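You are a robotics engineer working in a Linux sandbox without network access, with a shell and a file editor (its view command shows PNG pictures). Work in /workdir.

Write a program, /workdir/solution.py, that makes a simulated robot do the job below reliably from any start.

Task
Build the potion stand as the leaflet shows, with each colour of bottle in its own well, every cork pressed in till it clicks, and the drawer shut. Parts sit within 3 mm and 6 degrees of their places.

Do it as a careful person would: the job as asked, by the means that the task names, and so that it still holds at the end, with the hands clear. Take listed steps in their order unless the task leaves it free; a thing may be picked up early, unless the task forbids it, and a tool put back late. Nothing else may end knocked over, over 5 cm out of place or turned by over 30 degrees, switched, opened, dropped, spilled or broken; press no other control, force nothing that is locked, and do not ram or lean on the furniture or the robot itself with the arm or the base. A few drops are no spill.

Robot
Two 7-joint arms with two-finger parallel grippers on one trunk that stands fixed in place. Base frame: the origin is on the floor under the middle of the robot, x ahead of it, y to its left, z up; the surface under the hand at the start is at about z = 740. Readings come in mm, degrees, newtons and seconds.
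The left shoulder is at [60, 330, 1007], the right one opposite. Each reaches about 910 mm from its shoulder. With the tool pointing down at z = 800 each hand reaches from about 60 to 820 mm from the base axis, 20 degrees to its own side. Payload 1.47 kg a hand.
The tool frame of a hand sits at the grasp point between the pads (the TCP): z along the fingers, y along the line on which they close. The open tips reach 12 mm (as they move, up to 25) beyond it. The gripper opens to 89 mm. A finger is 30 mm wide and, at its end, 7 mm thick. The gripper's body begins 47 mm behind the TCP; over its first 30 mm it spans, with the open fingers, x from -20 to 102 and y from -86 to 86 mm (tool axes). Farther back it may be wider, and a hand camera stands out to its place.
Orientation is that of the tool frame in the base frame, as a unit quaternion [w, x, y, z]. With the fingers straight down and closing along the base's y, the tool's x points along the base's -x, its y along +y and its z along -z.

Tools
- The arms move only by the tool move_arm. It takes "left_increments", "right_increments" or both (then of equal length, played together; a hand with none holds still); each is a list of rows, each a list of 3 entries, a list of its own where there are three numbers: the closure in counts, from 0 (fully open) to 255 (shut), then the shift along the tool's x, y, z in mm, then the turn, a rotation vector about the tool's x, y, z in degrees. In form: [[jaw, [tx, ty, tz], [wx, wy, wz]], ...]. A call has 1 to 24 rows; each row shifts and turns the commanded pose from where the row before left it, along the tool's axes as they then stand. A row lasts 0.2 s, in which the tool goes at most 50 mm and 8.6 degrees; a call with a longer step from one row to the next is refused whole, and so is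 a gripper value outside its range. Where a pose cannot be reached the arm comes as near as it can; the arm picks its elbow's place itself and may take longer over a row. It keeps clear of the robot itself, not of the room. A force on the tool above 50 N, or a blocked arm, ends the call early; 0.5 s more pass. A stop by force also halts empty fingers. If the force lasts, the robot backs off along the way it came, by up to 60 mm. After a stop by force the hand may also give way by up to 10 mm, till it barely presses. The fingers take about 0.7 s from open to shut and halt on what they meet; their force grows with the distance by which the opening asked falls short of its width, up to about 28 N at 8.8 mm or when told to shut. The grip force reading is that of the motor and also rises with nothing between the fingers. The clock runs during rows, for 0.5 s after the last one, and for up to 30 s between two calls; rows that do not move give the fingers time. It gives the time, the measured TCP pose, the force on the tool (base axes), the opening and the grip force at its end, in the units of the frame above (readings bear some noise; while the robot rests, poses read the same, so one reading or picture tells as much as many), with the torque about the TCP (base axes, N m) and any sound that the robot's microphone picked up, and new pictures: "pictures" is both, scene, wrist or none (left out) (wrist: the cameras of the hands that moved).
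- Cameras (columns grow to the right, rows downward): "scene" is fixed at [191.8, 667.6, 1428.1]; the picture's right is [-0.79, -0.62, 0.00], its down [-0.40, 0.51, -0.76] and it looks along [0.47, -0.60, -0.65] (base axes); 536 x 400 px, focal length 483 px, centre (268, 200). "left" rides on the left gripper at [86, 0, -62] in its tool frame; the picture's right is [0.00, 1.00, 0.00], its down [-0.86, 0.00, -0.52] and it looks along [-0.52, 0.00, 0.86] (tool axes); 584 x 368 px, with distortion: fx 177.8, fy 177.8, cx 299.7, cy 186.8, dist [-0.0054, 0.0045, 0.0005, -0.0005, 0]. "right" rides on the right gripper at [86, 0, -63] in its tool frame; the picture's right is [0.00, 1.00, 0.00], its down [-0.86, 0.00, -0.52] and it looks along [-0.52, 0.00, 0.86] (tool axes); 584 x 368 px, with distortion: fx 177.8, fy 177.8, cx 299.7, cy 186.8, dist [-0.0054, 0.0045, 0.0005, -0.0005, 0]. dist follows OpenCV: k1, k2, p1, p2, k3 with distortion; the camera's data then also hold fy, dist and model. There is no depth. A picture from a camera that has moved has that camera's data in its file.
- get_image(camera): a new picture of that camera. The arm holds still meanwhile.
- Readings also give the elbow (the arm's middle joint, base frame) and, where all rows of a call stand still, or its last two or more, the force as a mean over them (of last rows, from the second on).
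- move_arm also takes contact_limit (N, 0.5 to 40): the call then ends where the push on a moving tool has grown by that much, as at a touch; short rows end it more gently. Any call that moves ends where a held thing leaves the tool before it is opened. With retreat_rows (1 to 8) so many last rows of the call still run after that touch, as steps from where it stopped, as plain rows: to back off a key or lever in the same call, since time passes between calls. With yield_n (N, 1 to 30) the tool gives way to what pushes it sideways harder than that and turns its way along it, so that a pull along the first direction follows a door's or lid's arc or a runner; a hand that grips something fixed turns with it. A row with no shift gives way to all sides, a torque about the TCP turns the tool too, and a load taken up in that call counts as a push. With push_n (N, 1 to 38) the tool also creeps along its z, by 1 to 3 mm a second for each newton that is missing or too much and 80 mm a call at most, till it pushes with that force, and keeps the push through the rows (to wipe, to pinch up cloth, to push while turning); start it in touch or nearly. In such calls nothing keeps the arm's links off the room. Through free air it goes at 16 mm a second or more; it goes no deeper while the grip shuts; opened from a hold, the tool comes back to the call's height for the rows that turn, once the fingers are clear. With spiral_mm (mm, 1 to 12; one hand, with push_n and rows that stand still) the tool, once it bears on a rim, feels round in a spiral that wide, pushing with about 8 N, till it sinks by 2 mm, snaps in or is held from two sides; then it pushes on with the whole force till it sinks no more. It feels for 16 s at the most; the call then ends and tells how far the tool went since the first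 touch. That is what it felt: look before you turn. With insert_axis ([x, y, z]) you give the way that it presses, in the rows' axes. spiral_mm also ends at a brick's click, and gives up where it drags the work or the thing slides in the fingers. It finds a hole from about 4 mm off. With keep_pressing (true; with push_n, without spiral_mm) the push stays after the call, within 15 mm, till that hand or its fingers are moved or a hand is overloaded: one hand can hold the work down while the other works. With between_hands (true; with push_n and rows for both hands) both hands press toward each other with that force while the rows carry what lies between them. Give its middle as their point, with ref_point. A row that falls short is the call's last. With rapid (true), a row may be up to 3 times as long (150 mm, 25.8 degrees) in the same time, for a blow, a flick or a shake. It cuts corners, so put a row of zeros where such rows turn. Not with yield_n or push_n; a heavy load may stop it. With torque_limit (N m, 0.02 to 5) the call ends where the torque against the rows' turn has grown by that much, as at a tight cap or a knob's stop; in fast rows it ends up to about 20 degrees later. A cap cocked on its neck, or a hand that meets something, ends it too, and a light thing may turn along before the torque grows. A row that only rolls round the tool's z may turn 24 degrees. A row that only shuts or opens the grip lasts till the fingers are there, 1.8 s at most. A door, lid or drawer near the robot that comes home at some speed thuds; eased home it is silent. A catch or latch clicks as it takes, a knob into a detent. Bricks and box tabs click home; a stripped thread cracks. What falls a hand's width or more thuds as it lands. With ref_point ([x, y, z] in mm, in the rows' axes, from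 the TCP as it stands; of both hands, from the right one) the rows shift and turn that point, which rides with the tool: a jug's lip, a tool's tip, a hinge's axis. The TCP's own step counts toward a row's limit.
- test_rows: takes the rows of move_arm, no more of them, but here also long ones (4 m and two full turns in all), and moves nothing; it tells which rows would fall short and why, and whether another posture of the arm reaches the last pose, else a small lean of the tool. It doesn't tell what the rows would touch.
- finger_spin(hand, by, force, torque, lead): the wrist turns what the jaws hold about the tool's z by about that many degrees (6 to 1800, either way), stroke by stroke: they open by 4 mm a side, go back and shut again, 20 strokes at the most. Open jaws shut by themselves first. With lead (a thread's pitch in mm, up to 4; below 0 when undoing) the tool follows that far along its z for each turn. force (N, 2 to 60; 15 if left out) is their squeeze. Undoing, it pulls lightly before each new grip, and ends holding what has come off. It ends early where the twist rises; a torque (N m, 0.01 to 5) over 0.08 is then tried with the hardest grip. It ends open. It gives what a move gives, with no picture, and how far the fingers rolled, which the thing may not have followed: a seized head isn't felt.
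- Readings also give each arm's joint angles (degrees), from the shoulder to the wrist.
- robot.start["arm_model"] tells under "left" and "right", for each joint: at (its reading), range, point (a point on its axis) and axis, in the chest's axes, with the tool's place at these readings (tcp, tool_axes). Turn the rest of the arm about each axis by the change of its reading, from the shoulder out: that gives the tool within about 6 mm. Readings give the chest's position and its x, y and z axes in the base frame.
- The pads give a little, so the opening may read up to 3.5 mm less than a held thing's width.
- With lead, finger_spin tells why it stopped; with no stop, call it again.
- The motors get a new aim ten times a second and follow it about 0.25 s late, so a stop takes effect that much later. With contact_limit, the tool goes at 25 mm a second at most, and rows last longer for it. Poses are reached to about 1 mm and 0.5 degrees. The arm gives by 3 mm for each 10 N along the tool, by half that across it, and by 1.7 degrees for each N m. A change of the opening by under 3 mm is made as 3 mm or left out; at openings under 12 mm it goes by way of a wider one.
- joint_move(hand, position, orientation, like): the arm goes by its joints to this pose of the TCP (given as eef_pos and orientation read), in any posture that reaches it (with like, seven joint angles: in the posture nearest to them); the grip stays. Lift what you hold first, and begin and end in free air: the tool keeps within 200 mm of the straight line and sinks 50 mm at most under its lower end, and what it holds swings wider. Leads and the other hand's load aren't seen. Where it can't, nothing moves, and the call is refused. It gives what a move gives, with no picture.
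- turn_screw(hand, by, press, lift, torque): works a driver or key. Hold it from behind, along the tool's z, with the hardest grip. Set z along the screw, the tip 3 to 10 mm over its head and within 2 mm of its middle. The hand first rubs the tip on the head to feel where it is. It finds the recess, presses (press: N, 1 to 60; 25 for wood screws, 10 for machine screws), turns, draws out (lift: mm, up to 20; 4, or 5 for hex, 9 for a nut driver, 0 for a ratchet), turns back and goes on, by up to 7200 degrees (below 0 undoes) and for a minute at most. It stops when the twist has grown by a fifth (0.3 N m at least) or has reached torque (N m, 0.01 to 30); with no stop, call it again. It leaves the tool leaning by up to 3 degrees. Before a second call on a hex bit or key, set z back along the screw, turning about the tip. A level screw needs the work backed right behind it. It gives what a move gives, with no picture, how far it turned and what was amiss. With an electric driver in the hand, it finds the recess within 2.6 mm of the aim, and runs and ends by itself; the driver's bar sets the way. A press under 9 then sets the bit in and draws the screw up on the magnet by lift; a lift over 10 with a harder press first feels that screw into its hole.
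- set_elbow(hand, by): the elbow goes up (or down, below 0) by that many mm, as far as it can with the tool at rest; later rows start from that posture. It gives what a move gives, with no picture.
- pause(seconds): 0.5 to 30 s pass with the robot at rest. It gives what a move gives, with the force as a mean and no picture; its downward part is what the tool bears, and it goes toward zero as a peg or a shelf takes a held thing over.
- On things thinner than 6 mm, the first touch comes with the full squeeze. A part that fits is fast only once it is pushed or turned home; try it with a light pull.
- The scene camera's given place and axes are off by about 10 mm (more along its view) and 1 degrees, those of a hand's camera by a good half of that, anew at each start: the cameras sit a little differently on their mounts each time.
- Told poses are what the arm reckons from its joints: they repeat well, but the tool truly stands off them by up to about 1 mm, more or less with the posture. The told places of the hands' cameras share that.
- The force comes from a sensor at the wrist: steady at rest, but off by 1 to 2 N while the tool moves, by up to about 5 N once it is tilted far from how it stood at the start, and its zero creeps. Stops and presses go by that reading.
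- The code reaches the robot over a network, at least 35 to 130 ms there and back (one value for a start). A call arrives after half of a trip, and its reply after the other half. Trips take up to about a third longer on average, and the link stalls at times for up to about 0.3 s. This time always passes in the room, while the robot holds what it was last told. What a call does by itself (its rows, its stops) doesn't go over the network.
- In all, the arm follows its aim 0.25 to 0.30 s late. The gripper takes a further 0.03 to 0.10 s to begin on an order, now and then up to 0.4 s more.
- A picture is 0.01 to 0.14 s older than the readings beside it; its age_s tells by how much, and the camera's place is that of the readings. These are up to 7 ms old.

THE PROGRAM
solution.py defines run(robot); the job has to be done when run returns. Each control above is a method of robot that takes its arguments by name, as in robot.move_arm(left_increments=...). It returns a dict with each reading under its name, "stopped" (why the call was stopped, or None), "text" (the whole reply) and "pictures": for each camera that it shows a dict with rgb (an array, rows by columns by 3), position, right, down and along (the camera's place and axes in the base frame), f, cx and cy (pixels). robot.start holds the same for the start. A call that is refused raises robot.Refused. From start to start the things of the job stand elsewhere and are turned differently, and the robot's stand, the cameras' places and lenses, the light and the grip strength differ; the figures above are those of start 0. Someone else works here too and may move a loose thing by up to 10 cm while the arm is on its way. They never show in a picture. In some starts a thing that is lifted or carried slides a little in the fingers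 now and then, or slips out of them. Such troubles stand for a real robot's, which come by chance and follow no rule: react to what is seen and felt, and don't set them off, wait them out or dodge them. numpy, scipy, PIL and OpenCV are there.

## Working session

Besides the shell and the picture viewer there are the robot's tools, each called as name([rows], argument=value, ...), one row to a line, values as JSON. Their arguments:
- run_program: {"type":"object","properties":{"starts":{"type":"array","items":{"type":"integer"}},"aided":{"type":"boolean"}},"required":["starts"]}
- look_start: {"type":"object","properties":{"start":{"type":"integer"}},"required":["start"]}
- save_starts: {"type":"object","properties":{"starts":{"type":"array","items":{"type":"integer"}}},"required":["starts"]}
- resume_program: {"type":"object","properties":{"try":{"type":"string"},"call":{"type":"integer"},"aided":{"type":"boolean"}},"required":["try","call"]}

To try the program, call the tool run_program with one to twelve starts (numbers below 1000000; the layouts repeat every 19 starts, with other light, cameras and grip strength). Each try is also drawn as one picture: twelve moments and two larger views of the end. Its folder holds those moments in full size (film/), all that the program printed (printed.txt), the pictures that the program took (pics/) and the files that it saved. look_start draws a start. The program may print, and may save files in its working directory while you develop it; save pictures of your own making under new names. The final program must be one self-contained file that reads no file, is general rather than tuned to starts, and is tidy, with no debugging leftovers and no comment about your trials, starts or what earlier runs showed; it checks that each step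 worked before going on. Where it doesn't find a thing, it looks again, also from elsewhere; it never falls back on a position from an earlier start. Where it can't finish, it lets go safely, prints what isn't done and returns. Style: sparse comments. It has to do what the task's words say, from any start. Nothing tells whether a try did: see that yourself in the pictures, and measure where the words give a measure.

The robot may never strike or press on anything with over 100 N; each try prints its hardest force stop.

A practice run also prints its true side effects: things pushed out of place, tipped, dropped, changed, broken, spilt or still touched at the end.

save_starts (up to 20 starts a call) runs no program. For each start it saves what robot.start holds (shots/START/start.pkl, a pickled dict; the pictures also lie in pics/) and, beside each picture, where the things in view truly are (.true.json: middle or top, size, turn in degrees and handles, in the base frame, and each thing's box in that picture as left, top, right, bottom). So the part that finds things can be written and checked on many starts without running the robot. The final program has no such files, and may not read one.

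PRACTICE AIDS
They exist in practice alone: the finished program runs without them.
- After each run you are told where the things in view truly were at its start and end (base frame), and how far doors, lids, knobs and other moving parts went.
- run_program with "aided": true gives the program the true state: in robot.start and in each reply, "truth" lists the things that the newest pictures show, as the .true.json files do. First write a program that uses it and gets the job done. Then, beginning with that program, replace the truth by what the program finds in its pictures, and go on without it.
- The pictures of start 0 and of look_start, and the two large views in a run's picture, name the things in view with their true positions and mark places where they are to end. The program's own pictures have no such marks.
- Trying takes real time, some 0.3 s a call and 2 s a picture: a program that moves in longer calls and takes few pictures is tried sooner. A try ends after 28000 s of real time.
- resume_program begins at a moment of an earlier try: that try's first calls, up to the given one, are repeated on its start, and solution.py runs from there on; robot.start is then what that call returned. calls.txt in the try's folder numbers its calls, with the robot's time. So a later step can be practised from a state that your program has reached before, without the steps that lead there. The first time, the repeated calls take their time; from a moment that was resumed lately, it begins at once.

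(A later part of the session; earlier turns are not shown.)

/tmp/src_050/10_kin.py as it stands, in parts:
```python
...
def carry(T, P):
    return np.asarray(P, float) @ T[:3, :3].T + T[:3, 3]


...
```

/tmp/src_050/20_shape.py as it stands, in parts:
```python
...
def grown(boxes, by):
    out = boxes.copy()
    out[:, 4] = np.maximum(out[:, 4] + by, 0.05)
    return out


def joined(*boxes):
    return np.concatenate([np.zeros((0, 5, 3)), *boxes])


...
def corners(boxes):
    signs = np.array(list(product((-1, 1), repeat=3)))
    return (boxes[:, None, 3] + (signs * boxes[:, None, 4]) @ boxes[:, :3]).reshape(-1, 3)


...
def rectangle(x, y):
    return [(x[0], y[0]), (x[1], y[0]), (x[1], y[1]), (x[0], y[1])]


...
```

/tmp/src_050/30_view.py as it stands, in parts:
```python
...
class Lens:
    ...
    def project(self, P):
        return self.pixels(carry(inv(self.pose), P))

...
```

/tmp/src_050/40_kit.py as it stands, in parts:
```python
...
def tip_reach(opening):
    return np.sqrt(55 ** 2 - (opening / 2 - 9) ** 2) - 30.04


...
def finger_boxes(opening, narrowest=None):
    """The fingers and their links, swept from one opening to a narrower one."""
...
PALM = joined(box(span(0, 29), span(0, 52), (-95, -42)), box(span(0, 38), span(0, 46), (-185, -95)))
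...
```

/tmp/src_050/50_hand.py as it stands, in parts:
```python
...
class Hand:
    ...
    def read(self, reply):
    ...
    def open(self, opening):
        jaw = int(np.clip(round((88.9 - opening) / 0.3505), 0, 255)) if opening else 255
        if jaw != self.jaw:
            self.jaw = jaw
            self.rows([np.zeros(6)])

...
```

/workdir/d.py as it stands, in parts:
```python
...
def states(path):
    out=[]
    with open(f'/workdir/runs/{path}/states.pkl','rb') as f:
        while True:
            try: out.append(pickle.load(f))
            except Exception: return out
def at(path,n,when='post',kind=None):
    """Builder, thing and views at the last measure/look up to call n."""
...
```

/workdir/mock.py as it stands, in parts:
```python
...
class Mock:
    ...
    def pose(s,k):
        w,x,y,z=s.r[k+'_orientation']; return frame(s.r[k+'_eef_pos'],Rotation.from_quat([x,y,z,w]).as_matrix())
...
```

```bash
cd /workdir; cat > t121.py <<'E'
exec(open('d.py').read())
import glob
C=[]
for run in [r.split('/')[-2] for r in glob.glob('runs/052_*/states.pkl')+glob.glob('runs/039_*/states.pkl')]:
    for s in states(run):
        if s['kind']!='measure': continue
        for i in (0,1):
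            (p,q,o,m,ld,w),(p2,q2,o2,*_)=s['hands'][i],s['hands'][1-i]
            eye=carry(p,(86,0,-62)); al=p[:3,:3]@(-.52,0,.86); tgt=carry(p2,(0,0,-50)); d=tgt-eye; r=np.linalg.norm(d)
            if 25<o2<45 and d@al/r>0.72: C.append((abs(d@p2[:3,0])/r-r/1000,run,s['n'],i,o2,r))
C.sort(reverse=True); ims=[]; seen=set()
for c,run,n,i,o,r in C:
    if (run,round(o)) in seen: continue
    seen.add((run,round(o)))
    b,_,V=at(run,n,'post','measure'); v=V[i]; h=b.hands[1-i]
    ys,zs=np.arange(-100,100,1/3),np.arange(-140,10,1/3)
    side=np.sign((v.pose[:3,3]-h.pose[:3,3])@h.pose[:3,0])
    Y,Z=np.meshgrid(ys,zs); P=carry(h.pose,np.stack([Y*0+5*side,Y,Z+tip_reach(o)],-1).reshape(-1,3))
    im=cv2.remap(np.uint8(np.clip(v.image*1.5,0,255)),np.float32(v.project(P)).reshape(*Y.shape,2),None,cv2.INTER_CUBIC)[:,:,::-1].copy()
    for bx in joined(finger_boxes(o),grown(PALM,3)):
        K=corners(bx[None]); a,z=K.min(0),K.max(0)
        cv2.rectangle(im,(int((a[1]+100)*3),int((a[2]-tip_reach(o)+140)*3)),(int((z[1]+100)*3),int((z[2]-tip_reach(o)+140)*3)),(0,0,255),1)
    cv2.putText(im,f'{run} o{o:.0f} r{r:.0f} c{c+r/1000:.2f}',(5,440),0,.6,(255,0,0),2); ims.append(im)
    if len(ims)==4: break
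cv2.imwrite('v/m.png',np.vstack([np.hstack(ims[:2]),np.hstack(ims[2:])]))
E
OMP_NUM_THREADS=1 python t121.py
```

```text
(no output)
```

View /workdir/v/m.png

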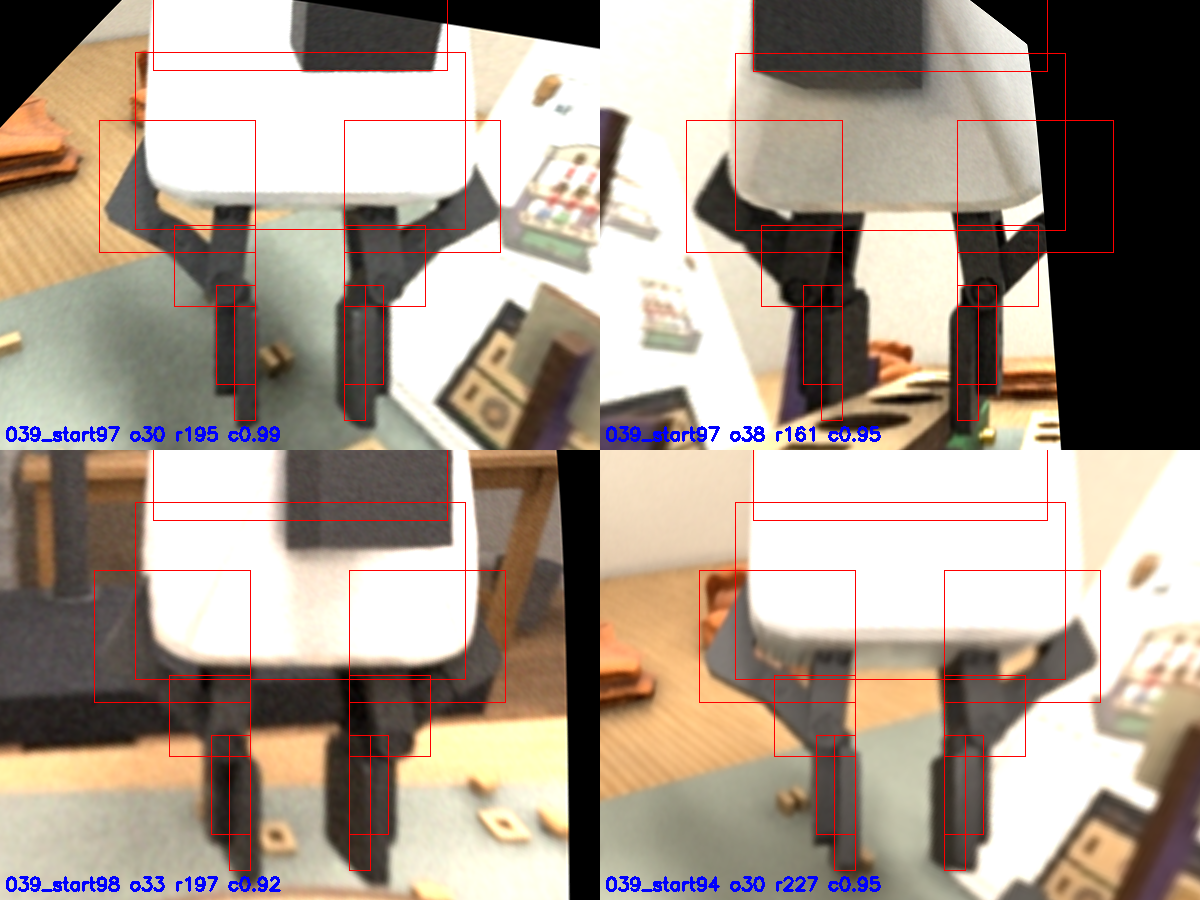

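```bash
cd /workdir; ls; ls src; wc -l src/*; cat mk.sh; cat hook.py; diff -r /tmp/src_050 src
```

```text
__pycache__
ba.py
cal4.pkl
cal8.pkl
calls.py
d.py
dev.py
devcfg.json
dims.pkl
drops.py
e1.py
e2.py
e3.py
e4.py
e5.py
e6.py
ed.py
f1.py
f2.py
f3.py
f4.py
f5.py
harness.py
hook.py
hook_off.py
jm.pkl
jm2.pkl
kitp.py
lib0.py
m2.py
m3.py
mk.sh
mock.py
mont.py
o1.txt
o2.txt
off.py
off2.py
pics
raw.py
runs
shots
show.py
solution.py
src
start0
starts.pkl
t1.py
t10.py
t100.py
t101.py
t102.py
t103.py
t104.py
t105.py
t106.py
t107.py
t108.py
t109.py
t11.py
t110.py
t111.py
t112.py
t113.py
t114.py
t115.py
t116.py
t117.py
t118.py
t119.py
t12.py
t120.py
t121.py
t13.py
t14.py
t15.py
t16.py
t17.py
t18.py
t19.py
t2.py
t20.py
t21.py
t22.py
t23.py
t24.py
t25.py
t26.py
t27.py
t3.py
t30.py
t31.py
t32.py
t33.py
t34.py
t35.py
t36.py
t4.py
t40.py
t41.py
t42.py
t43.py
t44.py
t45.py
t46.py
t47.py
t5.py
t50.py
t51.py
t52.py
t53.py
t54.py
t55.py
t56.py
t57.py
t58.py
t6.py
t60.py
t61.py
t62.py
t63.py
t64.py
t65.py
t66.py
t67.py
t68.py
t69.py
t7.py
t70.py
t71.py
t72.py
t73.py
t74.py
t75.py
t76.py
t77.py
t78.py
t79.py
t8.py
t80.py
t81.py
t82.py
t83.py
t84.py
t85.py
t86.py
t87.py
t88.py
t89.py
t9.py
t90.py
t91.py
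t92.py
t93.py
t94.py
t95.py
t96.py
t97.py
t98.py
t99.py
tr.sh
unused.py
v
x0.py
10_kin.py
20_shape.py
30_view.py
40_kit.py
50_hand.py
60_world.py
70_find.py
72_hunt.py
75_plan.py
80_build.py
   148 src/10_kin.py
   144 src/20_shape.py
   228 src/30_view.py
   144 src/40_kit.py
   170 src/50_hand.py
   256 src/60_world.py
   237 src/70_find.py
   125 src/72_hunt.py
   198 src/75_plan.py
   767 src/80_build.py
  2417 total
#!/bin/sh
cd /workdir; if [ "$1" = final ]; then cat src/*.py | grep -v -E '^ *log\(|# DEV' > solution.py; else cat src/*.py harness.py > solution.py; [ -n "$1" ] && echo "{\"try\":\"$1\",\"call\":$2}" > devcfg.json; fi; python -m py_compile solution.py
_rng = np.random.default_rng(int(abs(TAPE.start["left_eef_pos"][0] * 1000 + TAPE.start["right_eef_pos"][1] * 10)))
_oi, _done = Builder.insert, []
def _insert(s, stance):
    hand, thing = stance.hand, stance.hand.load
    if thing is s.sign and not _done:
        _done.append(1)
        variant = inv(s.goal(thing)[0]) @ stance.at
        before = moved(s.goal(thing)[0] @ variant @ inv(hand.grip), stance.way)
        s.approach(stance, before, stance.q[2])
        off = np.array([_rng.uniform(8, 24), _rng.uniform(-35, 35), 5])
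        hand.line(moved(hand.aimed, s.base.pose[:3, :3] @ off))
        log("DROP", off); print("drop", off)
        hand.open(hand.width + 14); hand.open(0)
    return _oi(s, stance)
Builder.insert = _insert
def _build(s):
    s.get_bearings(); s.take_stock()
    for thing in s.parts[:6]: s.finish(thing)
Builder.build = _build
diff -r /tmp/src_050/80_build.py src/80_build.py
446a447,470
>     def poise(self, point, way, obstacles):
>         """Brings shut fingertips over a point, if they can go along a way from there; returns that stance."""
>         _, stance = best_stance([Stance(hand, touch, frame(point), way, obstacles, [2])
>                                  for hand, touch in product(self.hands, TOUCHES)])
>         if stance:
>             log("poise", tell(stance), point, way)
>             stance.hand.open(0)
>             self.approach(stance, stance.off, stance.q[1])
>         return stance
> 
>     @staticmethod
>     def slide(stance, most):
>         """Sets the fingertips down and draws what is under them along, with at most some force."""
>         hand = stance.hand
>         hand.failures.append(stance.pose)
>         if not hand.line(moved(stance.pose, -5 * UP), 3, contact_limit=2):
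>             log("touch", hand.pose[:3, 3] - stance.pose[:3, 3], hand.force)
>             hand.line(moved(hand.aimed, -2.3 * UP))
>             log("down", hand.pose[:3, 3] - stance.pose[:3, 3], hand.force)
>             hand.line(moved(hand.aimed, stance.way), 1.9, contact_limit=most)
>             log("slid", hand.pose[:3, 3] - stance.pose[:3, 3], hand.force, hand.stopped)
>             hand.line(moved(hand.aimed, 6 * UP), 3)
>         hand.go(hand.aimed @ shift(z=-45))
> 
448c472
<         """Draws a part that no grip reaches toward free room, under the shut fingertips; says if there was a way."""
---
>         """Draws a part that no grip reaches toward free room; says if there was a way."""
456c480
<             gaps = [box_gap(placed(boxes, frame(way * t)), solids) for t in (0.15, 0.4, 0.7, 1)]
---
>             gaps = [box_gap(placed(boxes, frame(way * t)), solids, 36) for t in (0.15, 0.4, 0.7, 1)]
459,467c483,488
<         for way in sorted([turn("z", a) @ (45, 0, 0) for a in range(0, 360, 15)], key=room, reverse=True)[:6]:
<             _, stance = best_stance([Stance(hand, touch, frame(top), way, obstacles, [2])
<                                      for hand, touch in product(self.hands, TOUCHES)])
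<             if stance and room(way) > 0:
<                 hand = stance.hand
<                 log("drag", thing.name, tell(stance), top, way, room(way))
<                 hand.open(0)
<                 self.approach(stance, stance.off, stance.q[1])
<                 self.confirm(thing, self.look(hand))
---
>         ways = [max([turn("z", a) @ (d, 0, 0) for d in (45, 32, 20, 10)], key=room) for a in range(0, 360, 15)]
>         for way in sorted(ways, key=room, reverse=True)[:6]:
>             stance = room(way) > 0 and self.poise(top, way, obstacles)
>             if stance:
>                 log("drag", thing.name, room(way))
>                 self.confirm(thing, self.look(stance.hand))
469,473c490
<                 hand.failures.append(stance.pose)
<                 if not hand.line(moved(stance.pose, -5 * UP), 3, contact_limit=2):
<                     hand.line(moved(hand.aimed, -2.3 * UP))
<                     hand.line(moved(hand.aimed, way), 1.9, contact_limit=7)
<                 hand.go(hand.aimed @ shift(z=-45))
---
>                 self.slide(stance, 9)
476a494,512
>     def draw_stand(self, thing):
>         """Draws the stand a little forward if a part lies in the narrow gap behind it; says if there was a way."""
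>         x, y, _ = carry(inv(self.base.pose), corners(thing.boxes()).mean(0))
>         way = carry(self.board.pose, (-44, 0, BASE_THICKNESS)) - self.base.pose[:3, 3]
>         if x < 45 or abs(y) > 150 or np.linalg.norm(way) < 10 or self.base.moves > 2:
>             return False
>         drawn = placed(self.base.boxes(), frame(way))
>         if any(self.move_aside(t) for t in self.loose() if t is not thing and box_gap(t.boxes(), drawn) < 4):
>             return True
>         stance = self.poise(carry(self.base.pose, (-55, 0, 0)), way, self.obstacles([self.base]))
>         if stance:
>             self.slide(stance, 16)
>             thing.lost, self.base.moves, self.base.pose = True, self.base.moves + 1, moved(self.base.pose, way)
>             whole = self.fit_stand([self.look(stance.hand)], self.stand(), self.solids(self.stand()))
>             log("drawn", whole.support, whole.seen, (inv(self.board.pose) @ whole.pose)[:3, 3], yaw_of(inv(self.board.pose) @ whole.pose))
>             for part in self.stand():
>                 part.pose = whole.pose @ part.seat
>         return stance is not None
> 
616c652
<         elif thing.shape is BOTTLE or not self.drag(thing):
---
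>         elif not self.draw_stand(thing) and (thing.shape is BOTTLE or not self.drag(thing)):
```

```bash
cd /workdir; cat src/80_build.py
```

```text
# ---------------------------------------------------------------- the job

WELLS = {"yellow": (14, 20, 78), "pink": (14, -20, 78), "green": (-28, 0, 38), "red": (-28, 36, 38),
         "blue": (-28, -36, 38)}
TINTS = {"yellow": (0.2, -1.05), "pink": (0.62, 0.3), "red": (1.0, -0.06), "green": (-0.58, -0.78),
         "blue": (-0.27, 0.62)}
WOOD = (0.17, -0.16)
BENCH = np.r_[patch((-260, 110), (-380, 420), 30),
              patch((130, 200), (220, 420), 30), patch((130, 200), (-380, -220), 30)]
HOLDERS = [(0, 0, BASE_THICKNESS), (30, 135, 7.5), (30, -135, 7.5), (-145, -260, 9), (-70, -260, 9), (80, -255, 0)]
WIDE = (4, 3, 2, 1.5, 1.2)

JOINTS = {SIDE: [(-30, 0, -7.5), (32, 0, -7.5)], LOWER_SHELF: [(0, 62, 0), (0, -62, 0)],
          UPPER_SHELF: [(0, 62, 0), (0, -62, 0)], SIGN: [(0, 62, 0), (0, -62, 0)],
          DRAWER: [(23, 58, 16), (23, -58, 16)], BOTTLE: [(0, 0, 0)], CORK: [(0, 0, -8)]}
PLAY = {BASE: (0.5, 0.5, 0.3, 0.05, 0.05, 0.3), SIDE: (0.5, 0.5, 0.3, 0.5, 0.2, 0.4),
        LOWER_SHELF: (0.6, 0.6, 0.3, 0.2, 0.4, 0.4), UPPER_SHELF: (0.6, 0.8, 0.3, 0.2, 0.4, 0.4),
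        SIGN: (0.6, 1.5, 0.4, 0.3, 2, 0.4), DRAWER: (1, 0.7, 0.3, 0.2, 0.2, 0.5),
        BOTTLE: (0.8, 0.9, 0.4, 1.5, 1.5, 0.01), CORK: (1.2, 1.2, 0.7, 1.5, 1.5, 0.01)}


class Builder(World):
    def __init__(self, robot):
        super().__init__(robot)
        self.base = Thing("base", BASE)
        self.sides = [Thing(name, SIDE, (0.27, 0.4), shift(0, y, 0), [self.base], 7.5)
                      for name, y in (("left side", 62), ("right side", -62))]
        self.shelves = [Thing("three-well shelf", LOWER_SHELF, WOOD, shift(-28, 0, 33.5), self.sides, 12),
                        Thing("two-well shelf", UPPER_SHELF, WOOD, shift(14, 0, 73.5), self.sides, 12)]
        self.sign = Thing("sign", SIGN, (0.085, -0.1), shift(42.5, 0, 138), self.sides, 22)
        self.drawer = Thing("drawer", DRAWER, (-0.35, -0.35), shift(-26.7, 0, 0), self.sides, 46)
        self.bottles = [Thing(f"{colour} bottle", BOTTLE, TINTS[colour], shift(*p), [self.shelves[p[0] > 0]], 6)
                        for colour, p in WELLS.items()]
        self.corks = [Thing(f"cork of the {b.name}", CORK, (0.27, -0.31), b.seat @ shift(z=45.5), [b], 8.2)
                      for b in self.bottles]
        self.parts = [*self.sides, *self.shelves, self.sign, self.drawer, *self.bottles, *self.corks]
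        self.things += [self.base, *self.parts]
        self.base.placed = self.base.done = True
        self.stance, self.fingers = None, []

    def calibrate(self):
        """Aligns each camera on its own fingers and finds the mat; says if all that was seen well."""
        self.fingers, views, aligned = [], [], True
        for hand in self.hands:
            fingers = []
            for opening in 18, 50, 89:
                hand.open(opening)
                fingers.append(finger_fit(hand, hand.snapshot()))
            aligned &= align_camera(hand, fingers) > 0.5
            self.fingers += fingers
            views.append(self.view(hand, hand.picture))
        board = find_board(views)
        log("calibrate", aligned, board and board.support)
        if aligned and board and board.support > 0.62:
            self.board.pose, self.board.lost = board.pose, False
        return not self.board.lost

    def get_bearings(self):
        for turned in 20, -40, 40, -20:
            if self.calibrate():
                return
            for hand in self.hands:
                hand.line(moved(hand.aimed, (-30, 0, 25)) @ spin("z", turned))
        raise Trouble("the mat with the kit isn't to be found")

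    def take_stock(self):
        """Checks which parts are in their holders on the mat, and finds the others."""
        for thing, holder in zip(self.things[1:], HOLDERS):
            thing.pose, thing.lost = self.board.pose @ shift(*holder), False
        views = list(self.survey(carry(self.board.pose, BENCH)))
        known = [t for t in self.things if not t.lost]
        fits = [Fit(t.shape, t.pose, [2, 2, 1, 0.3, 0.3, 0.5], views=views) for t in known]
        Problem(views + [f.views[0] for f in self.fingers], fits + self.fingers, mounts=True).solve(WIDE)
        for t, f in zip(known, fits):
            t.pose, t.lost = f.pose, bool(t in self.parts and f.support < 0.5)
        log("stock", [round(f.support, 2) for f in fits], self.board.pose[:3, 3])
        if fits[known.index(self.base)].support < 0.5:
            self.base.pose = self.fit_stand(views, [self.base], self.solids([self.base])).pose
        for group in [t for t in self.parts if t.lost and t not in self.corks], self.corks:
            search = Search(self, views, carry(self.board.pose, (-30, 20, 0)), 430)
            for thing in group:
                search.find(thing)

    def target(self, thing):
        """Where a part belongs, going by the parts that take it."""
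        R, p = self.base.pose[:3, :3], thing.seat[:3, 3]
        if len(thing.hosts) == 1:
            host = thing.hosts[0]
            return frame(carry(host.pose @ inv(host.seat), p), R)
        mouth = np.array([-25, 0, 16] if thing is self.drawer else [0, 0, thing.depth])
        left, right = (carry(side.pose, p + mouth) for side in thing.hosts)
        y = unit(np.cross(R[:, 2], np.cross(left - right, R[:, 2])))
        R = np.c_[np.cross(y, R[:, 2]), y, R[:, 2]]
        return frame((left + right) / 2 - R @ mouth, R)

    def goal(self, thing):
        """The pose in which a hand lets a part go, and the way by which it comes there."""
        T = self.target(thing)
        if thing is self.drawer:
            return T @ shift(-26.5, 0, 0.9), -32 * T[:3, 0]
        return T @ shift(z=3.5 * (thing.shape is CORK)), (thing.depth + 12) * UP

    def stand(self):
        return [t for t in self.things if t.placed]

    def holder(self, thing):
        return next((h for h in self.hands if h.load is thing), None)

    def lose(self, thing):
        if not self.holder(thing):
            self.doubted.append(thing.pose)
            thing.lost = True

    def loose(self):
        return [t for t in self.parts if not t.placed and not t.lost]

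    # -------------------------------------------------------------- looking

    def seek(self, thing):
        """Looks for a lost part: round its last place first, then all over the bench."""
        bench, searches = carry(self.board.pose, BENCH), []
        areas = [] if thing.pose is None else [(thing.pose[:3, 3], 110)]
        for centre, half in areas + [(bench.mean(0), 470)]:
            points = patch(span(centre[0], half), span(centre[1], half), 10 + half / 16, self.board.pose[2, 3])
            stages, views = (2, 4, 6) if thing.shape in ROUND else (4,), []
            for view in self.survey(points[points[:, 0] > bench[:, 0].min() - 30], 3.5 if half < 200 else 2.5):
                views.append(view)
                if len(views) in stages and half < 200 and Search(self, views, centre, half + 30).find(thing):
                    return
            searches += [Search(self, views, centre, half + 30)] * bool(views)
            if views and searches[-1].find(thing):
                return
        last_resorts = [(s, Search.anywhere) for s in searches[:1]] + [(s, Search.faintly) for s in searches[::-1]]
        if not any(search.find(thing, way) for search, way in last_resorts):
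            thing.pose, thing.tries = None, thing.tries + 9
            raise Trouble(f"the {thing.name} isn't to be found")

    def confirm(self, thing, view):
        """Checks in a close view that a loose part is still there, and brings its pose up to date.

        Less is asked of the view where a part was doubted before and then found in the same place."""
        others, doubts = grown(self.solids([thing]), 1), self.doubts(thing.pose)
        for slack in (1, 4):
            fit = Fit(thing.shape, thing.pose, np.array([1.5 * slack, 1.5 * slack, 0.4, 0.5, 0.5, 3 * slack]))
            if slack > 1:
                fit.scatter([view], others)
            view.wobble = Unknown([0.3, 0.3, 0.3, 0.05, 0.05, 0.05])
            Problem([view], [fit], others).solve()
            log("confirm", fit.support, int(fit.seen), fit.x)
            if fit.support > 0.5 - 0.07 * min(doubts, 3) and fit.seen > 10:
                rival = thing.shape in ROUND and Search(self, [view], fit.pose[:3, 3], 10).rival(thing, fit)
                thing.pose = (rival or fit).pose
                if rival:
                    raise Trouble(f"the {thing.name} is turned otherwise than was thought")
                return
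        self.lose(thing)
        raise Trouble(f"the {thing.name} isn't where it was")

    def fit_stand(self, views, parts, others):
        """The stand as one rigid body that is level on the mat."""
        shape = compound([(t.shape, t.seat) for t in parts])
        height, tries = self.board.pose[2, 3] + BASE_THICKNESS, []
        level = shift(*self.base.pose[:2, 3], height) @ spin("z", yaw_of(self.base.pose))

        def starts():
            yield from ((level, slack) for slack in (1, 3, 9))
            if max(t[0] for t in tries) < 0.5:
                seeds = sweep(views, shape, [level @ spin("z", a) for a in range(-40, 41, 4)], 110, 4, others, 120)
                yield from ((seed, 4) for _, seed in seeds[:3])

        for start, slack in starts():
            fit = Fit(shape, start, [slack, slack, 0.7, 0.1, 0.1, slack / 2])
            for view in views:
                view.wobble = Unknown(np.repeat((0.8, 0.2), 3))
            if slack > 1:
                fit.scatter(views, others)
            Problem(views, [fit], others).solve(WIDE)
            tries.append((fit.support - 0.005 * slack - 0.1 * (start is not level), fit, [v.wobble for v in views]))
            if fit.support > 0.65:
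                break
        _, fit, wobbles = max(tries, key=lambda t: t[0])
        for view, wobble in zip(views, wobbles):
            view.wobble = wobble
        return fit

    def fit_part(self, views, thing, others):
        """A part near where it is thought to be; in the fingers it may have slid down and turned."""
        hand = self.holder(thing)
        if hand:
            anchor = hand.pose @ shift(z=tip_reach(hand.width) - 8)
            down = -unit(UP - hand.pose[2, 1] * hand.pose[:3, 1])
            fits = [Fit(thing.shape, thing.pose, [1.5, 0.6, 1.5, 1, 3, 1], anchor)]
            fits += [Fit(thing.shape, moved(thing.pose, slid * down), [2.5, 0.6, 2.5, 1, 6, 1], anchor)
                     for slid in range(-5, 26, 5)]
        else:
            free = np.array([1, 0.1, 0, 0, 0, 0.1] if thing is self.drawer else [1.0] * 6)
            fits = [Fit(thing.shape, self.target(thing), 0.1 + slack * free) for slack in (1, 3, 8)]
        for k, fit in enumerate(fits):
            if k:
                fit.scatter(views, others, 4, 200)
            Problem(views, [fit], others, steady=True).solve()
            if fits[0].support > 0.7:
                break
        log("  part", np.array([100 * f.support for f in fits]).astype(int))
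        for fit in fits:
            short = (self.target(thing) - fit.pose)[:3, 3]
            sunk = np.linalg.norm(short) < 40 and short @ unit(self.goal(thing)[1]) > 3.5
            if sunk or (hand and not hand.pinches(placed(thing.shape.boxes, fit.pose))):
                fit.support = 0.0
        size = np.ptp(corners(thing.shape.boxes), axis=0).max()

        def merit(fit):
            far = gap(fit.pose, thing.pose)[0]
            odds = 0.04 * (fit is fits[0]) - 0.003 * far - 0.3 * (far / size) ** 2
            colour = thing.shape is CORK and fit.support > 0 and colouring(views, thing, fit.pose, others)
            return fit.support * fit.seen / (fit.seen + 8) + odds + colour

        return max(fits, key=merit)

    def measure(self, thing):
        """Fits the stand part by part, and with it one that is held or was just let go; says if that was seen."""
        views = [self.look(h) for h in self.hands]
        hand, parts = self.holder(thing), [t for t in self.stand() if t is not thing]
        others = grown(self.solids(parts + [thing]), 0.6)
        whole = self.fit_stand(views, parts, joined(others, grown(thing.boxes(), 2)))
        if whole.support < 0.4:
            log("no stand", whole.support, whole.x)
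            raise Trouble("the stand isn't where it was")
        for part in parts:
            part.pose = whole.pose @ part.seat
        fit = self.fit_part(views, thing, joined(others, whole.boxes()))
        fits = [Fit(t.shape, t.pose, PLAY[t.shape], t.pose) for t in parts]
        Problem(views, fits + [fit], others).solve((2, 1.5, 1.2, 1.2))
        log("measure", whole.support, int(whole.seen), fit.support, int(fit.seen), whole.x, untwist(inv(fit.anchor) @ fit.pose @ inv(thing.pose) @ fit.anchor))
        for part, f in zip(parts, fits):
            part.pose = f.pose
        if fit.support < 0.42:
            return False
        thing.pose = fit.pose
        if hand:
            hand.grip = inv(hand.pose) @ thing.pose
        return True

    def watch(self, hand, thing, final=None, afresh=True):
        """Brings a hand's camera to where it best shows a part against its seat.

        If the other hand holds the part, final is that hand's pose at the seat."""
        mate, at = self.other(hand), thing.pose
        pose, obstacles = mate.pose, joined(self.obstacles(), mate.solid())
        hand.open(30)
        if final is not None:
            swept = [placed(mate.boxes(mate.opening + 16, mate.opening), T) for T in (final, final @ shift(z=-45))]
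            obstacles = joined(obstacles, *swept)
            pose = moved(final, (self.engagement(thing) + 3) * unit(self.goal(thing)[1]))
            at = pose @ mate.grip
        fits = [Fit(t.shape, T, [3, 3, 3, 2, 2, 2]) for t, T in [(thing, at)] + [(h, h.pose) for h in thing.hosts]]
        joints = list(zip(carry(at, JOINTS[thing.shape]), fits[1:] * 2))
        weights = np.ones(3) - 0.8 * unit(self.goal(thing)[1]) ** 2 * (final is not None)
        others, own = self.solids([thing, *thing.hosts]), self.lens(mate, pose)
        own.blockers, blockers = mate.own_blockers(pose), placed(mate.boxes(), pose)

        def cost(T):
            lens = self.lens(hand, T)
            lens.blockers = joined(lens.blockers, blockers)
            return 4 * max(0.4, Problem([own, lens], fits, others).doubt(joints, weights))

        best = np.inf, None, None
        if not afresh and self.clearance(hand, hand.q, hand.boxes(), obstacles) > 14:
            best = cost(hand.pose), None, None
        options = self.viewpoints(hand, np.mean([p for p, _ in joints], 0), obstacles, 20)
        options = [(cost(T) + 0.3 + 0.6 * (1 + T[2, 2]), T) for T in options
                   if best[0] > 2.1 and not hand.failed_near(T)
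                   and not (afresh and gap(T @ hand.camera, hand.pose @ hand.camera)[0] < 70)]
        for least, T in sorted(options, key=lambda o: o[0]):
            q = self.reachable(hand, T, 20, obstacles) if least < best[0] - 0.1 else None
< truncated lines 278-472 >
... that no grip reaches toward free room; says if there was a way."""
        boxes, solids, obstacles = thing.boxes(), self.solids([thing]), self.obstacles([thing])
        above, rays = corners(boxes).mean(0) + 1000 * UP, patch(span(0, 24), span(0, 24), 2, -1000)
        hits = first_hit(above, rays, boxes)
        k = np.argmin(np.linalg.norm(rays, axis=1) + (hits > 1))
        top = above + min(1, hits[k]) * rays[k]

        def room(way):
            gaps = [box_gap(placed(boxes, frame(way * t)), solids, 36) for t in (0.15, 0.4, 0.7, 1)]
            return gaps[-1] + 3 * min(0, *gaps) + min(0, carry(inv(self.board.pose), top + way)[0] + 170)

        ways = [max([turn("z", a) @ (d, 0, 0) for d in (45, 32, 20, 10)], key=room) for a in range(0, 360, 15)]
        for way in sorted(ways, key=room, reverse=True)[:6]:
            stance = room(way) > 0 and self.poise(top, way, obstacles)
            if stance:
                log("drag", thing.name, room(way))
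                self.confirm(thing, self.look(stance.hand))
                thing.lost, thing.moves = True, thing.moves + 1
                self.slide(stance, 9)
                return True
        return False

    def draw_stand(self, thing):
        """Draws the stand a little forward if a part lies in the narrow gap behind it; says if there was a way."""
        x, y, _ = carry(inv(self.base.pose), corners(thing.boxes()).mean(0))
        way = carry(self.board.pose, (-44, 0, BASE_THICKNESS)) - self.base.pose[:3, 3]
        if x < 45 or abs(y) > 150 or np.linalg.norm(way) < 10 or self.base.moves > 2:
            return False
        drawn = placed(self.base.boxes(), frame(way))
        if any(self.move_aside(t) for t in self.loose() if t is not thing and box_gap(t.boxes(), drawn) < 4):
            return True
        stance = self.poise(carry(self.base.pose, (-55, 0, 0)), way, self.obstacles([self.base]))
        if stance:
            self.slide(stance, 16)
            thing.lost, self.base.moves, self.base.pose = True, self.base.moves + 1, moved(self.base.pose, way)
            whole = self.fit_stand([self.look(stance.hand)], self.stand(), self.solids(self.stand()))
            log("drawn", whole.support, whole.seen, (inv(self.board.pose) @ whole.pose)[:3, 3], yaw_of(inv(self.board.pose) @ whole.pose))
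            for part in self.stand():
                part.pose = whole.pose @ part.seat
        return stance is not None

    def insert(self, stance):
        """Lines the held part up by eye, then feels for its seat with light touches."""
        hand, thing = stance.hand, stance.hand.load
        log("insert", tell(stance))
        variant, out, engaged = inv(self.goal(thing)[0]) @ stance.at, unit(stance.way), self.engagement(thing)

        def final():
            return self.goal(thing)[0] @ variant @ inv(hand.grip)

        before = moved(final(), stance.way)
        higher = self.straight(hand, stance.q[2], before, moved(before, 15 * UP), hand.boxes(), stance.obstacles, 0)
        self.approach(stance, *((before, stance.q[2]) if higher is None else (moved(before, 15 * UP), higher)))
        idle = hand.force
        for attempt in range(6):
            if attempt % 2 == 0:
                self.watch(self.other(hand), thing, final(), afresh=attempt > 0)
            if not self.measure(thing):
                self.watch(self.other(hand), thing, final())
                self.measure(thing)
            for _ in range(3):
                hover = moved(final(), (engaged + 4) * out)
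                distance, angle = gap(hand.pose, hover)
                if box_gap(placed(hand.boxes(), final()), self.around_seat(thing)) < -1:
                    raise Trouble(f"the {thing.name} has shifted too far in the fingers")
                if distance < 2.5 and angle < 1.5:
                    break
                if distance > 45:
                    raise Trouble("the stand has been moved")
                if distance > 8:
                    hand.go(moved(hover, 7 * out), 5, contact_limit=6)
                hand.line(hover, 3, contact_limit=4)
                self.measure(thing)
            if self.feel(hand, final(), out, engaged, attempt, idle):
                if not self.measure(thing) or self.deep_enough(thing, inv(variant), out):
                    return
            hand.go(moved(hand.aimed, (engaged + 4 - (hand.aimed - final())[:3, 3] @ out) * out), 5)
        hand.seats = thing.shape is SIDE and not hand.failed_near(stance.pose)
        raise Trouble(f"the {thing.name} won't go in")

    def deep_enough(self, thing, variant, out):
        short = carry(thing.pose @ variant - self.goal(thing)[0], JOINTS[thing.shape]) @ out
        log("short", short)
        return short.max() < 3

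    def feel(self, hand, goal, out, level, attempt, idle):
        """Light touches on a widening spiral. Each keeps the depth gained so far, and gives way to a sideways push."""
        thing, top = hand.load, level
        step = 0.22 + attempt * (0.14 if thing.shape in ROUND else 0.07)
        for k in range(6):
            radius, angle = step * np.sqrt(k), 2.4 * (k + 6 * attempt)
            a, b, c = radius * np.array([np.cos(angle), np.sin(angle), 0.5 * np.sin(2.2 * angle)])
            nudge = (0, a, b / 2, 0, 0, 0) if thing is self.drawer else (a, b, 0, 0, 0, c)
            for _ in range(3):
                nudged = goal @ hand.grip @ twist(nudge) @ inv(hand.grip)
                hand.go(moved(nudged, (level + 3) * out))
                aside = np.cross(out, np.cross(hand.force - idle, out))
                log("aside", aside)
                if np.linalg.norm(aside) < 1.3:
                    break
                goal = moved(goal, np.clip(0.3 * aside, -0.8, 0.8))
            if hand.line(moved(nudged, 1.0 * out), 0.95, contact_limit=2 if thing is self.drawer else 3):
                hand.line(moved(nudged, (-5.5 if thing.shape is CORK else -1.5) * out), 1, contact_limit=5)
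            log("peck", untwist(inv(self.goal(thing)[0]) @ thing.pose), hand.force - idle, bool(hand.stopped), *sound(hand))
            level = min(top, (hand.pose[:3, 3] - goal[:3, 3]) @ out)
            if level < -4:
                hand.seats = False
                hand.go(moved(goal, (top + 4) * out), 5)
                raise Trouble(f"the {thing.name} met nothing at its seat")
            if level < min(2.2, top - 1):
                return True
        return False

    def shove(self, thing, out, room):
        """Pushes a part home with the shut fingers; says if it clicked, and if it stood too high to be pushed."""
        target, obstacles = self.target(thing), self.around_seat(thing)
        options = [s for hand, grip in product(self.hands, PUSHES[thing.shape])
                   for s in stances(hand, grip, thing.shape, target, room * out, obstacles, [2])]
        _, stance = best_stance(options, 4)
        if stance is None:
            raise Trouble(f"no way to push the {thing.name}")
        hand, clicks, high = stance.hand, stance.hand.clicks, False
        log("shove", tell(stance))
        hand.open(0)
        self.approach(stance, moved(stance.pose, room * out), stance.q[2])
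        if thing is self.drawer:
            hand.line(moved(stance.pose, -0.7 * out), 2, contact_limit=10)
            log("pushed", hand.pose[:3, 3] - stance.pose[:3, 3], hand.force, hand.stopped, sound(hand))
        elif not hand.line(moved(stance.pose, -6 * out), 2, contact_limit=3):
            log("touch", hand.pose[:3, 3] - stance.pose[:3, 3], hand.force, sound(hand))
            high = gap(hand.pose, stance.pose)[0] > 7
            if not high:
                hand.press(-out, 46)
        hand.go(moved(stance.pose, 12 * out))
        hand.go(hand.aimed @ shift(z=-35))
        hand.open(30)
        return hand.clicks > clicks, high

    # -------------------------------------------------------------- the steps

    def move_aside(self, thing):
        detour = self.detour(thing)
        if detour:
            self.pick(thing, detour.pick)
            self.set_down(detour.put)
            thing.moves += 1
        return detour is not None

    @staticmethod
    def held_grip(hand):
        return Grip(inv(hand.grip) @ shift(z=tip_reach(hand.width)), hand.width, 0, hand.seats)

    def carry_on(self, hand):
        """Seats the held part; if this grip won't do for that, hands it over or sets it down."""
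        thing = hand.load
        _, put = best_stance(stances(hand, self.held_grip(hand), thing.shape, *self.goal(thing),
                                     self.around_seat(thing), (9, 4)))
        if put and hand.seats:
            self.seat(thing, put)
        elif thing.shape in ROUND:
            self.put_away(hand)
        elif not self.hand_over(hand):
            self.seat(thing, put) if put else self.put_away(hand)

    def fetch(self, thing):
        """Picks a loose part up, or first moves what hinders that."""
        hindering = self.in_the_way(thing) + (self.shut_in() if thing.shape not in ROUND else [])
        for other in hindering:
            if other.moves < 3 and (self.move_aside(other) or (other.shape is CORK and self.drag(other))):
                return
        plan = self.plan(thing)
        if plan.pick:
            self.pick(thing, plan.pick)
            self.seat(thing, plan.put)
            return
        if (thing.shape in ROUND or (thing is self.drawer and thing.pose[2, 2] > 0.95)) and self.move_aside(thing):
            return
        stance = None if thing.shape in ROUND else self.relay(thing)
        if stance:
            self.pick(thing, stance)
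        elif not self.draw_stand(thing) and (thing.shape is BOTTLE or not self.drag(thing)):
            gaps = {t: box_gap(t.boxes(), thing.boxes(), 60) for t in self.loose() if t is not thing and t.moves < 3}
            if not any(self.move_aside(t) for t in sorted(gaps, key=gaps.get)[:2] if gaps[t] < 60):
                thing.lost, thing.tries = True, thing.tries + 6
                raise Trouble(f"no grip for the {thing.name}")

    def advance(self, thing):
        """Takes a part one stage nearer to its seat."""
        holder = next((h for h in self.hands if h.load), None)
        if holder:
            return self.carry_on(holder) if holder.load is thing else self.put_away(holder)
        if thing.placed:
            return self.settle(thing)
        if thing.shape is CORK:
            self.choose_cork(thing)
        missing = next((t for t in self.parts if t.lost and t.pose is not None), thing)
        if missing.lost:
            return self.seek(missing)
        thing.placed = self.sits(thing)
        return self.settle(thing) if thing.placed else self.fetch(thing)

    def choose_cork(self, cork):
        """Any cork fits any bottle: takes the handiest of those that lie about."""
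        corks = [c for c in self.loose() if c.shape is CORK]
        if corks:
            best = min(corks, key=lambda c: min(self.plan(cork, c.pose, [c]).cost,
                                                99 - any(self.picks(c, self.obstacles([c])))))
            cork.pose, cork.lost, best.pose, best.lost = best.pose, best.lost, cork.pose, cork.lost

    def put_away(self, hand):
        """Sets the held part down as it rests best, or else just as it is held."""
        thing, obstacles = hand.load, self.obstacles([hand.load])
        places, lowest = list(self.free_places(thing)), corners(thing.boxes()).min(0)[2]
        height = self.board.pose[2, 3] + 0.5 + thing.pose[2, 3] - lowest
        as_held = [frame((*poses[0][:2, 3], height), thing.pose[:3, :3]) for poses in places]
        twins = [spin("z", a) for a in range(0, 360, 30 if thing.shape in ROUND else 360)]
        groups = [[pose @ twin for pose in poses for twin in twins] for poses in places] + [as_held]
        for rises, poses in product(((0, 1.5, 4), (10, 25)), groups):
            options = [Stance(hand, self.held_grip(hand), at, 30 * UP, obstacles, (9, 4), rises) for at in poses]
            _, stance = best_stance(options)
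            if stance:
                return self.set_down(stance)
        raise Trouble(f"no place to set the {thing.name} down")

    def seat(self, thing, stance):
        self.insert(stance)
        self.release(stance)
        thing.pose, thing.placed = self.goal(thing)[0], True

    def sits(self, thing):
        error = untwist(inv(self.target(thing)) @ thing.pose)
        log("sits", thing.name, error)
        return np.linalg.norm(error[:3]) < 2.2 and np.linalg.norm(error[3:5]) < 5

    def settle(self, thing):
        """Pushes a part home where it needs that, and checks that it sits.

        A cork whose head seems to sit, but which is felt too high, stands upside down on the neck."""
        if thing is self.drawer:
            self.shove(thing, -self.base.pose[:3, 0], 36)
        clicked, high = self.shove(thing, UP, 14) if thing.shape is CORK else (False, False)
        if clicked:
            thing.pose, thing.done = self.target(thing), True
            return
        for hand in None, *self.hands:
            if hand:
                self.watch(hand, thing)
            seen = self.measure(thing)
            if seen and self.sits(thing):
                if high:
                    thing.pose = thing.pose @ shift(z=12.5) @ OVER
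                    break
                thing.done = thing.shape is not CORK
                thing.tries += 4 * (not thing.done)
                return
        thing.placed, thing.lost = seen and thing is self.drawer, not seen
        raise Trouble(f"the {thing.name} doesn't sit right")

    def finish(self, thing):
        while not thing.done and thing.tries < 30 and all(host.done for host in thing.hosts):
            thing.tries, self.stance = thing.tries + 1, None
            try:
                self.advance(thing)
            except Exception as trouble:
                print(trouble)
                log("TROUBLE", trouble, type(trouble) is not Trouble and _tb.format_exc())
                thing.tries += 1
                if self.stance:
                    self.stance.hand.failures.append(self.stance.pose)

    def build(self):
        self.get_bearings()
        self.take_stock()
        for thing in self.parts:
            self.finish(thing)

    def leave(self):
        """Sets down what the hands hold, at worst on whatever is under them, and takes them clear."""
        for way, hand in product((self.put_away, self.put_away, Hand.lower), self.hands):
            if hand.load:
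                with suppress(Trouble):
                    way(hand)
        if not self.board.lost:
            self.park(*self.hands, *self.hands)


def run(robot):
    builder = Builder(robot)
    try:
        builder.build()
    except Trouble as trouble:
        print(trouble)
    finally:
        builder.leave()
    undone = [thing.name for thing in builder.parts if not thing.done]
    print("Not in place: " + ", ".join(undone) if undone else "The potion stand is built.")
```

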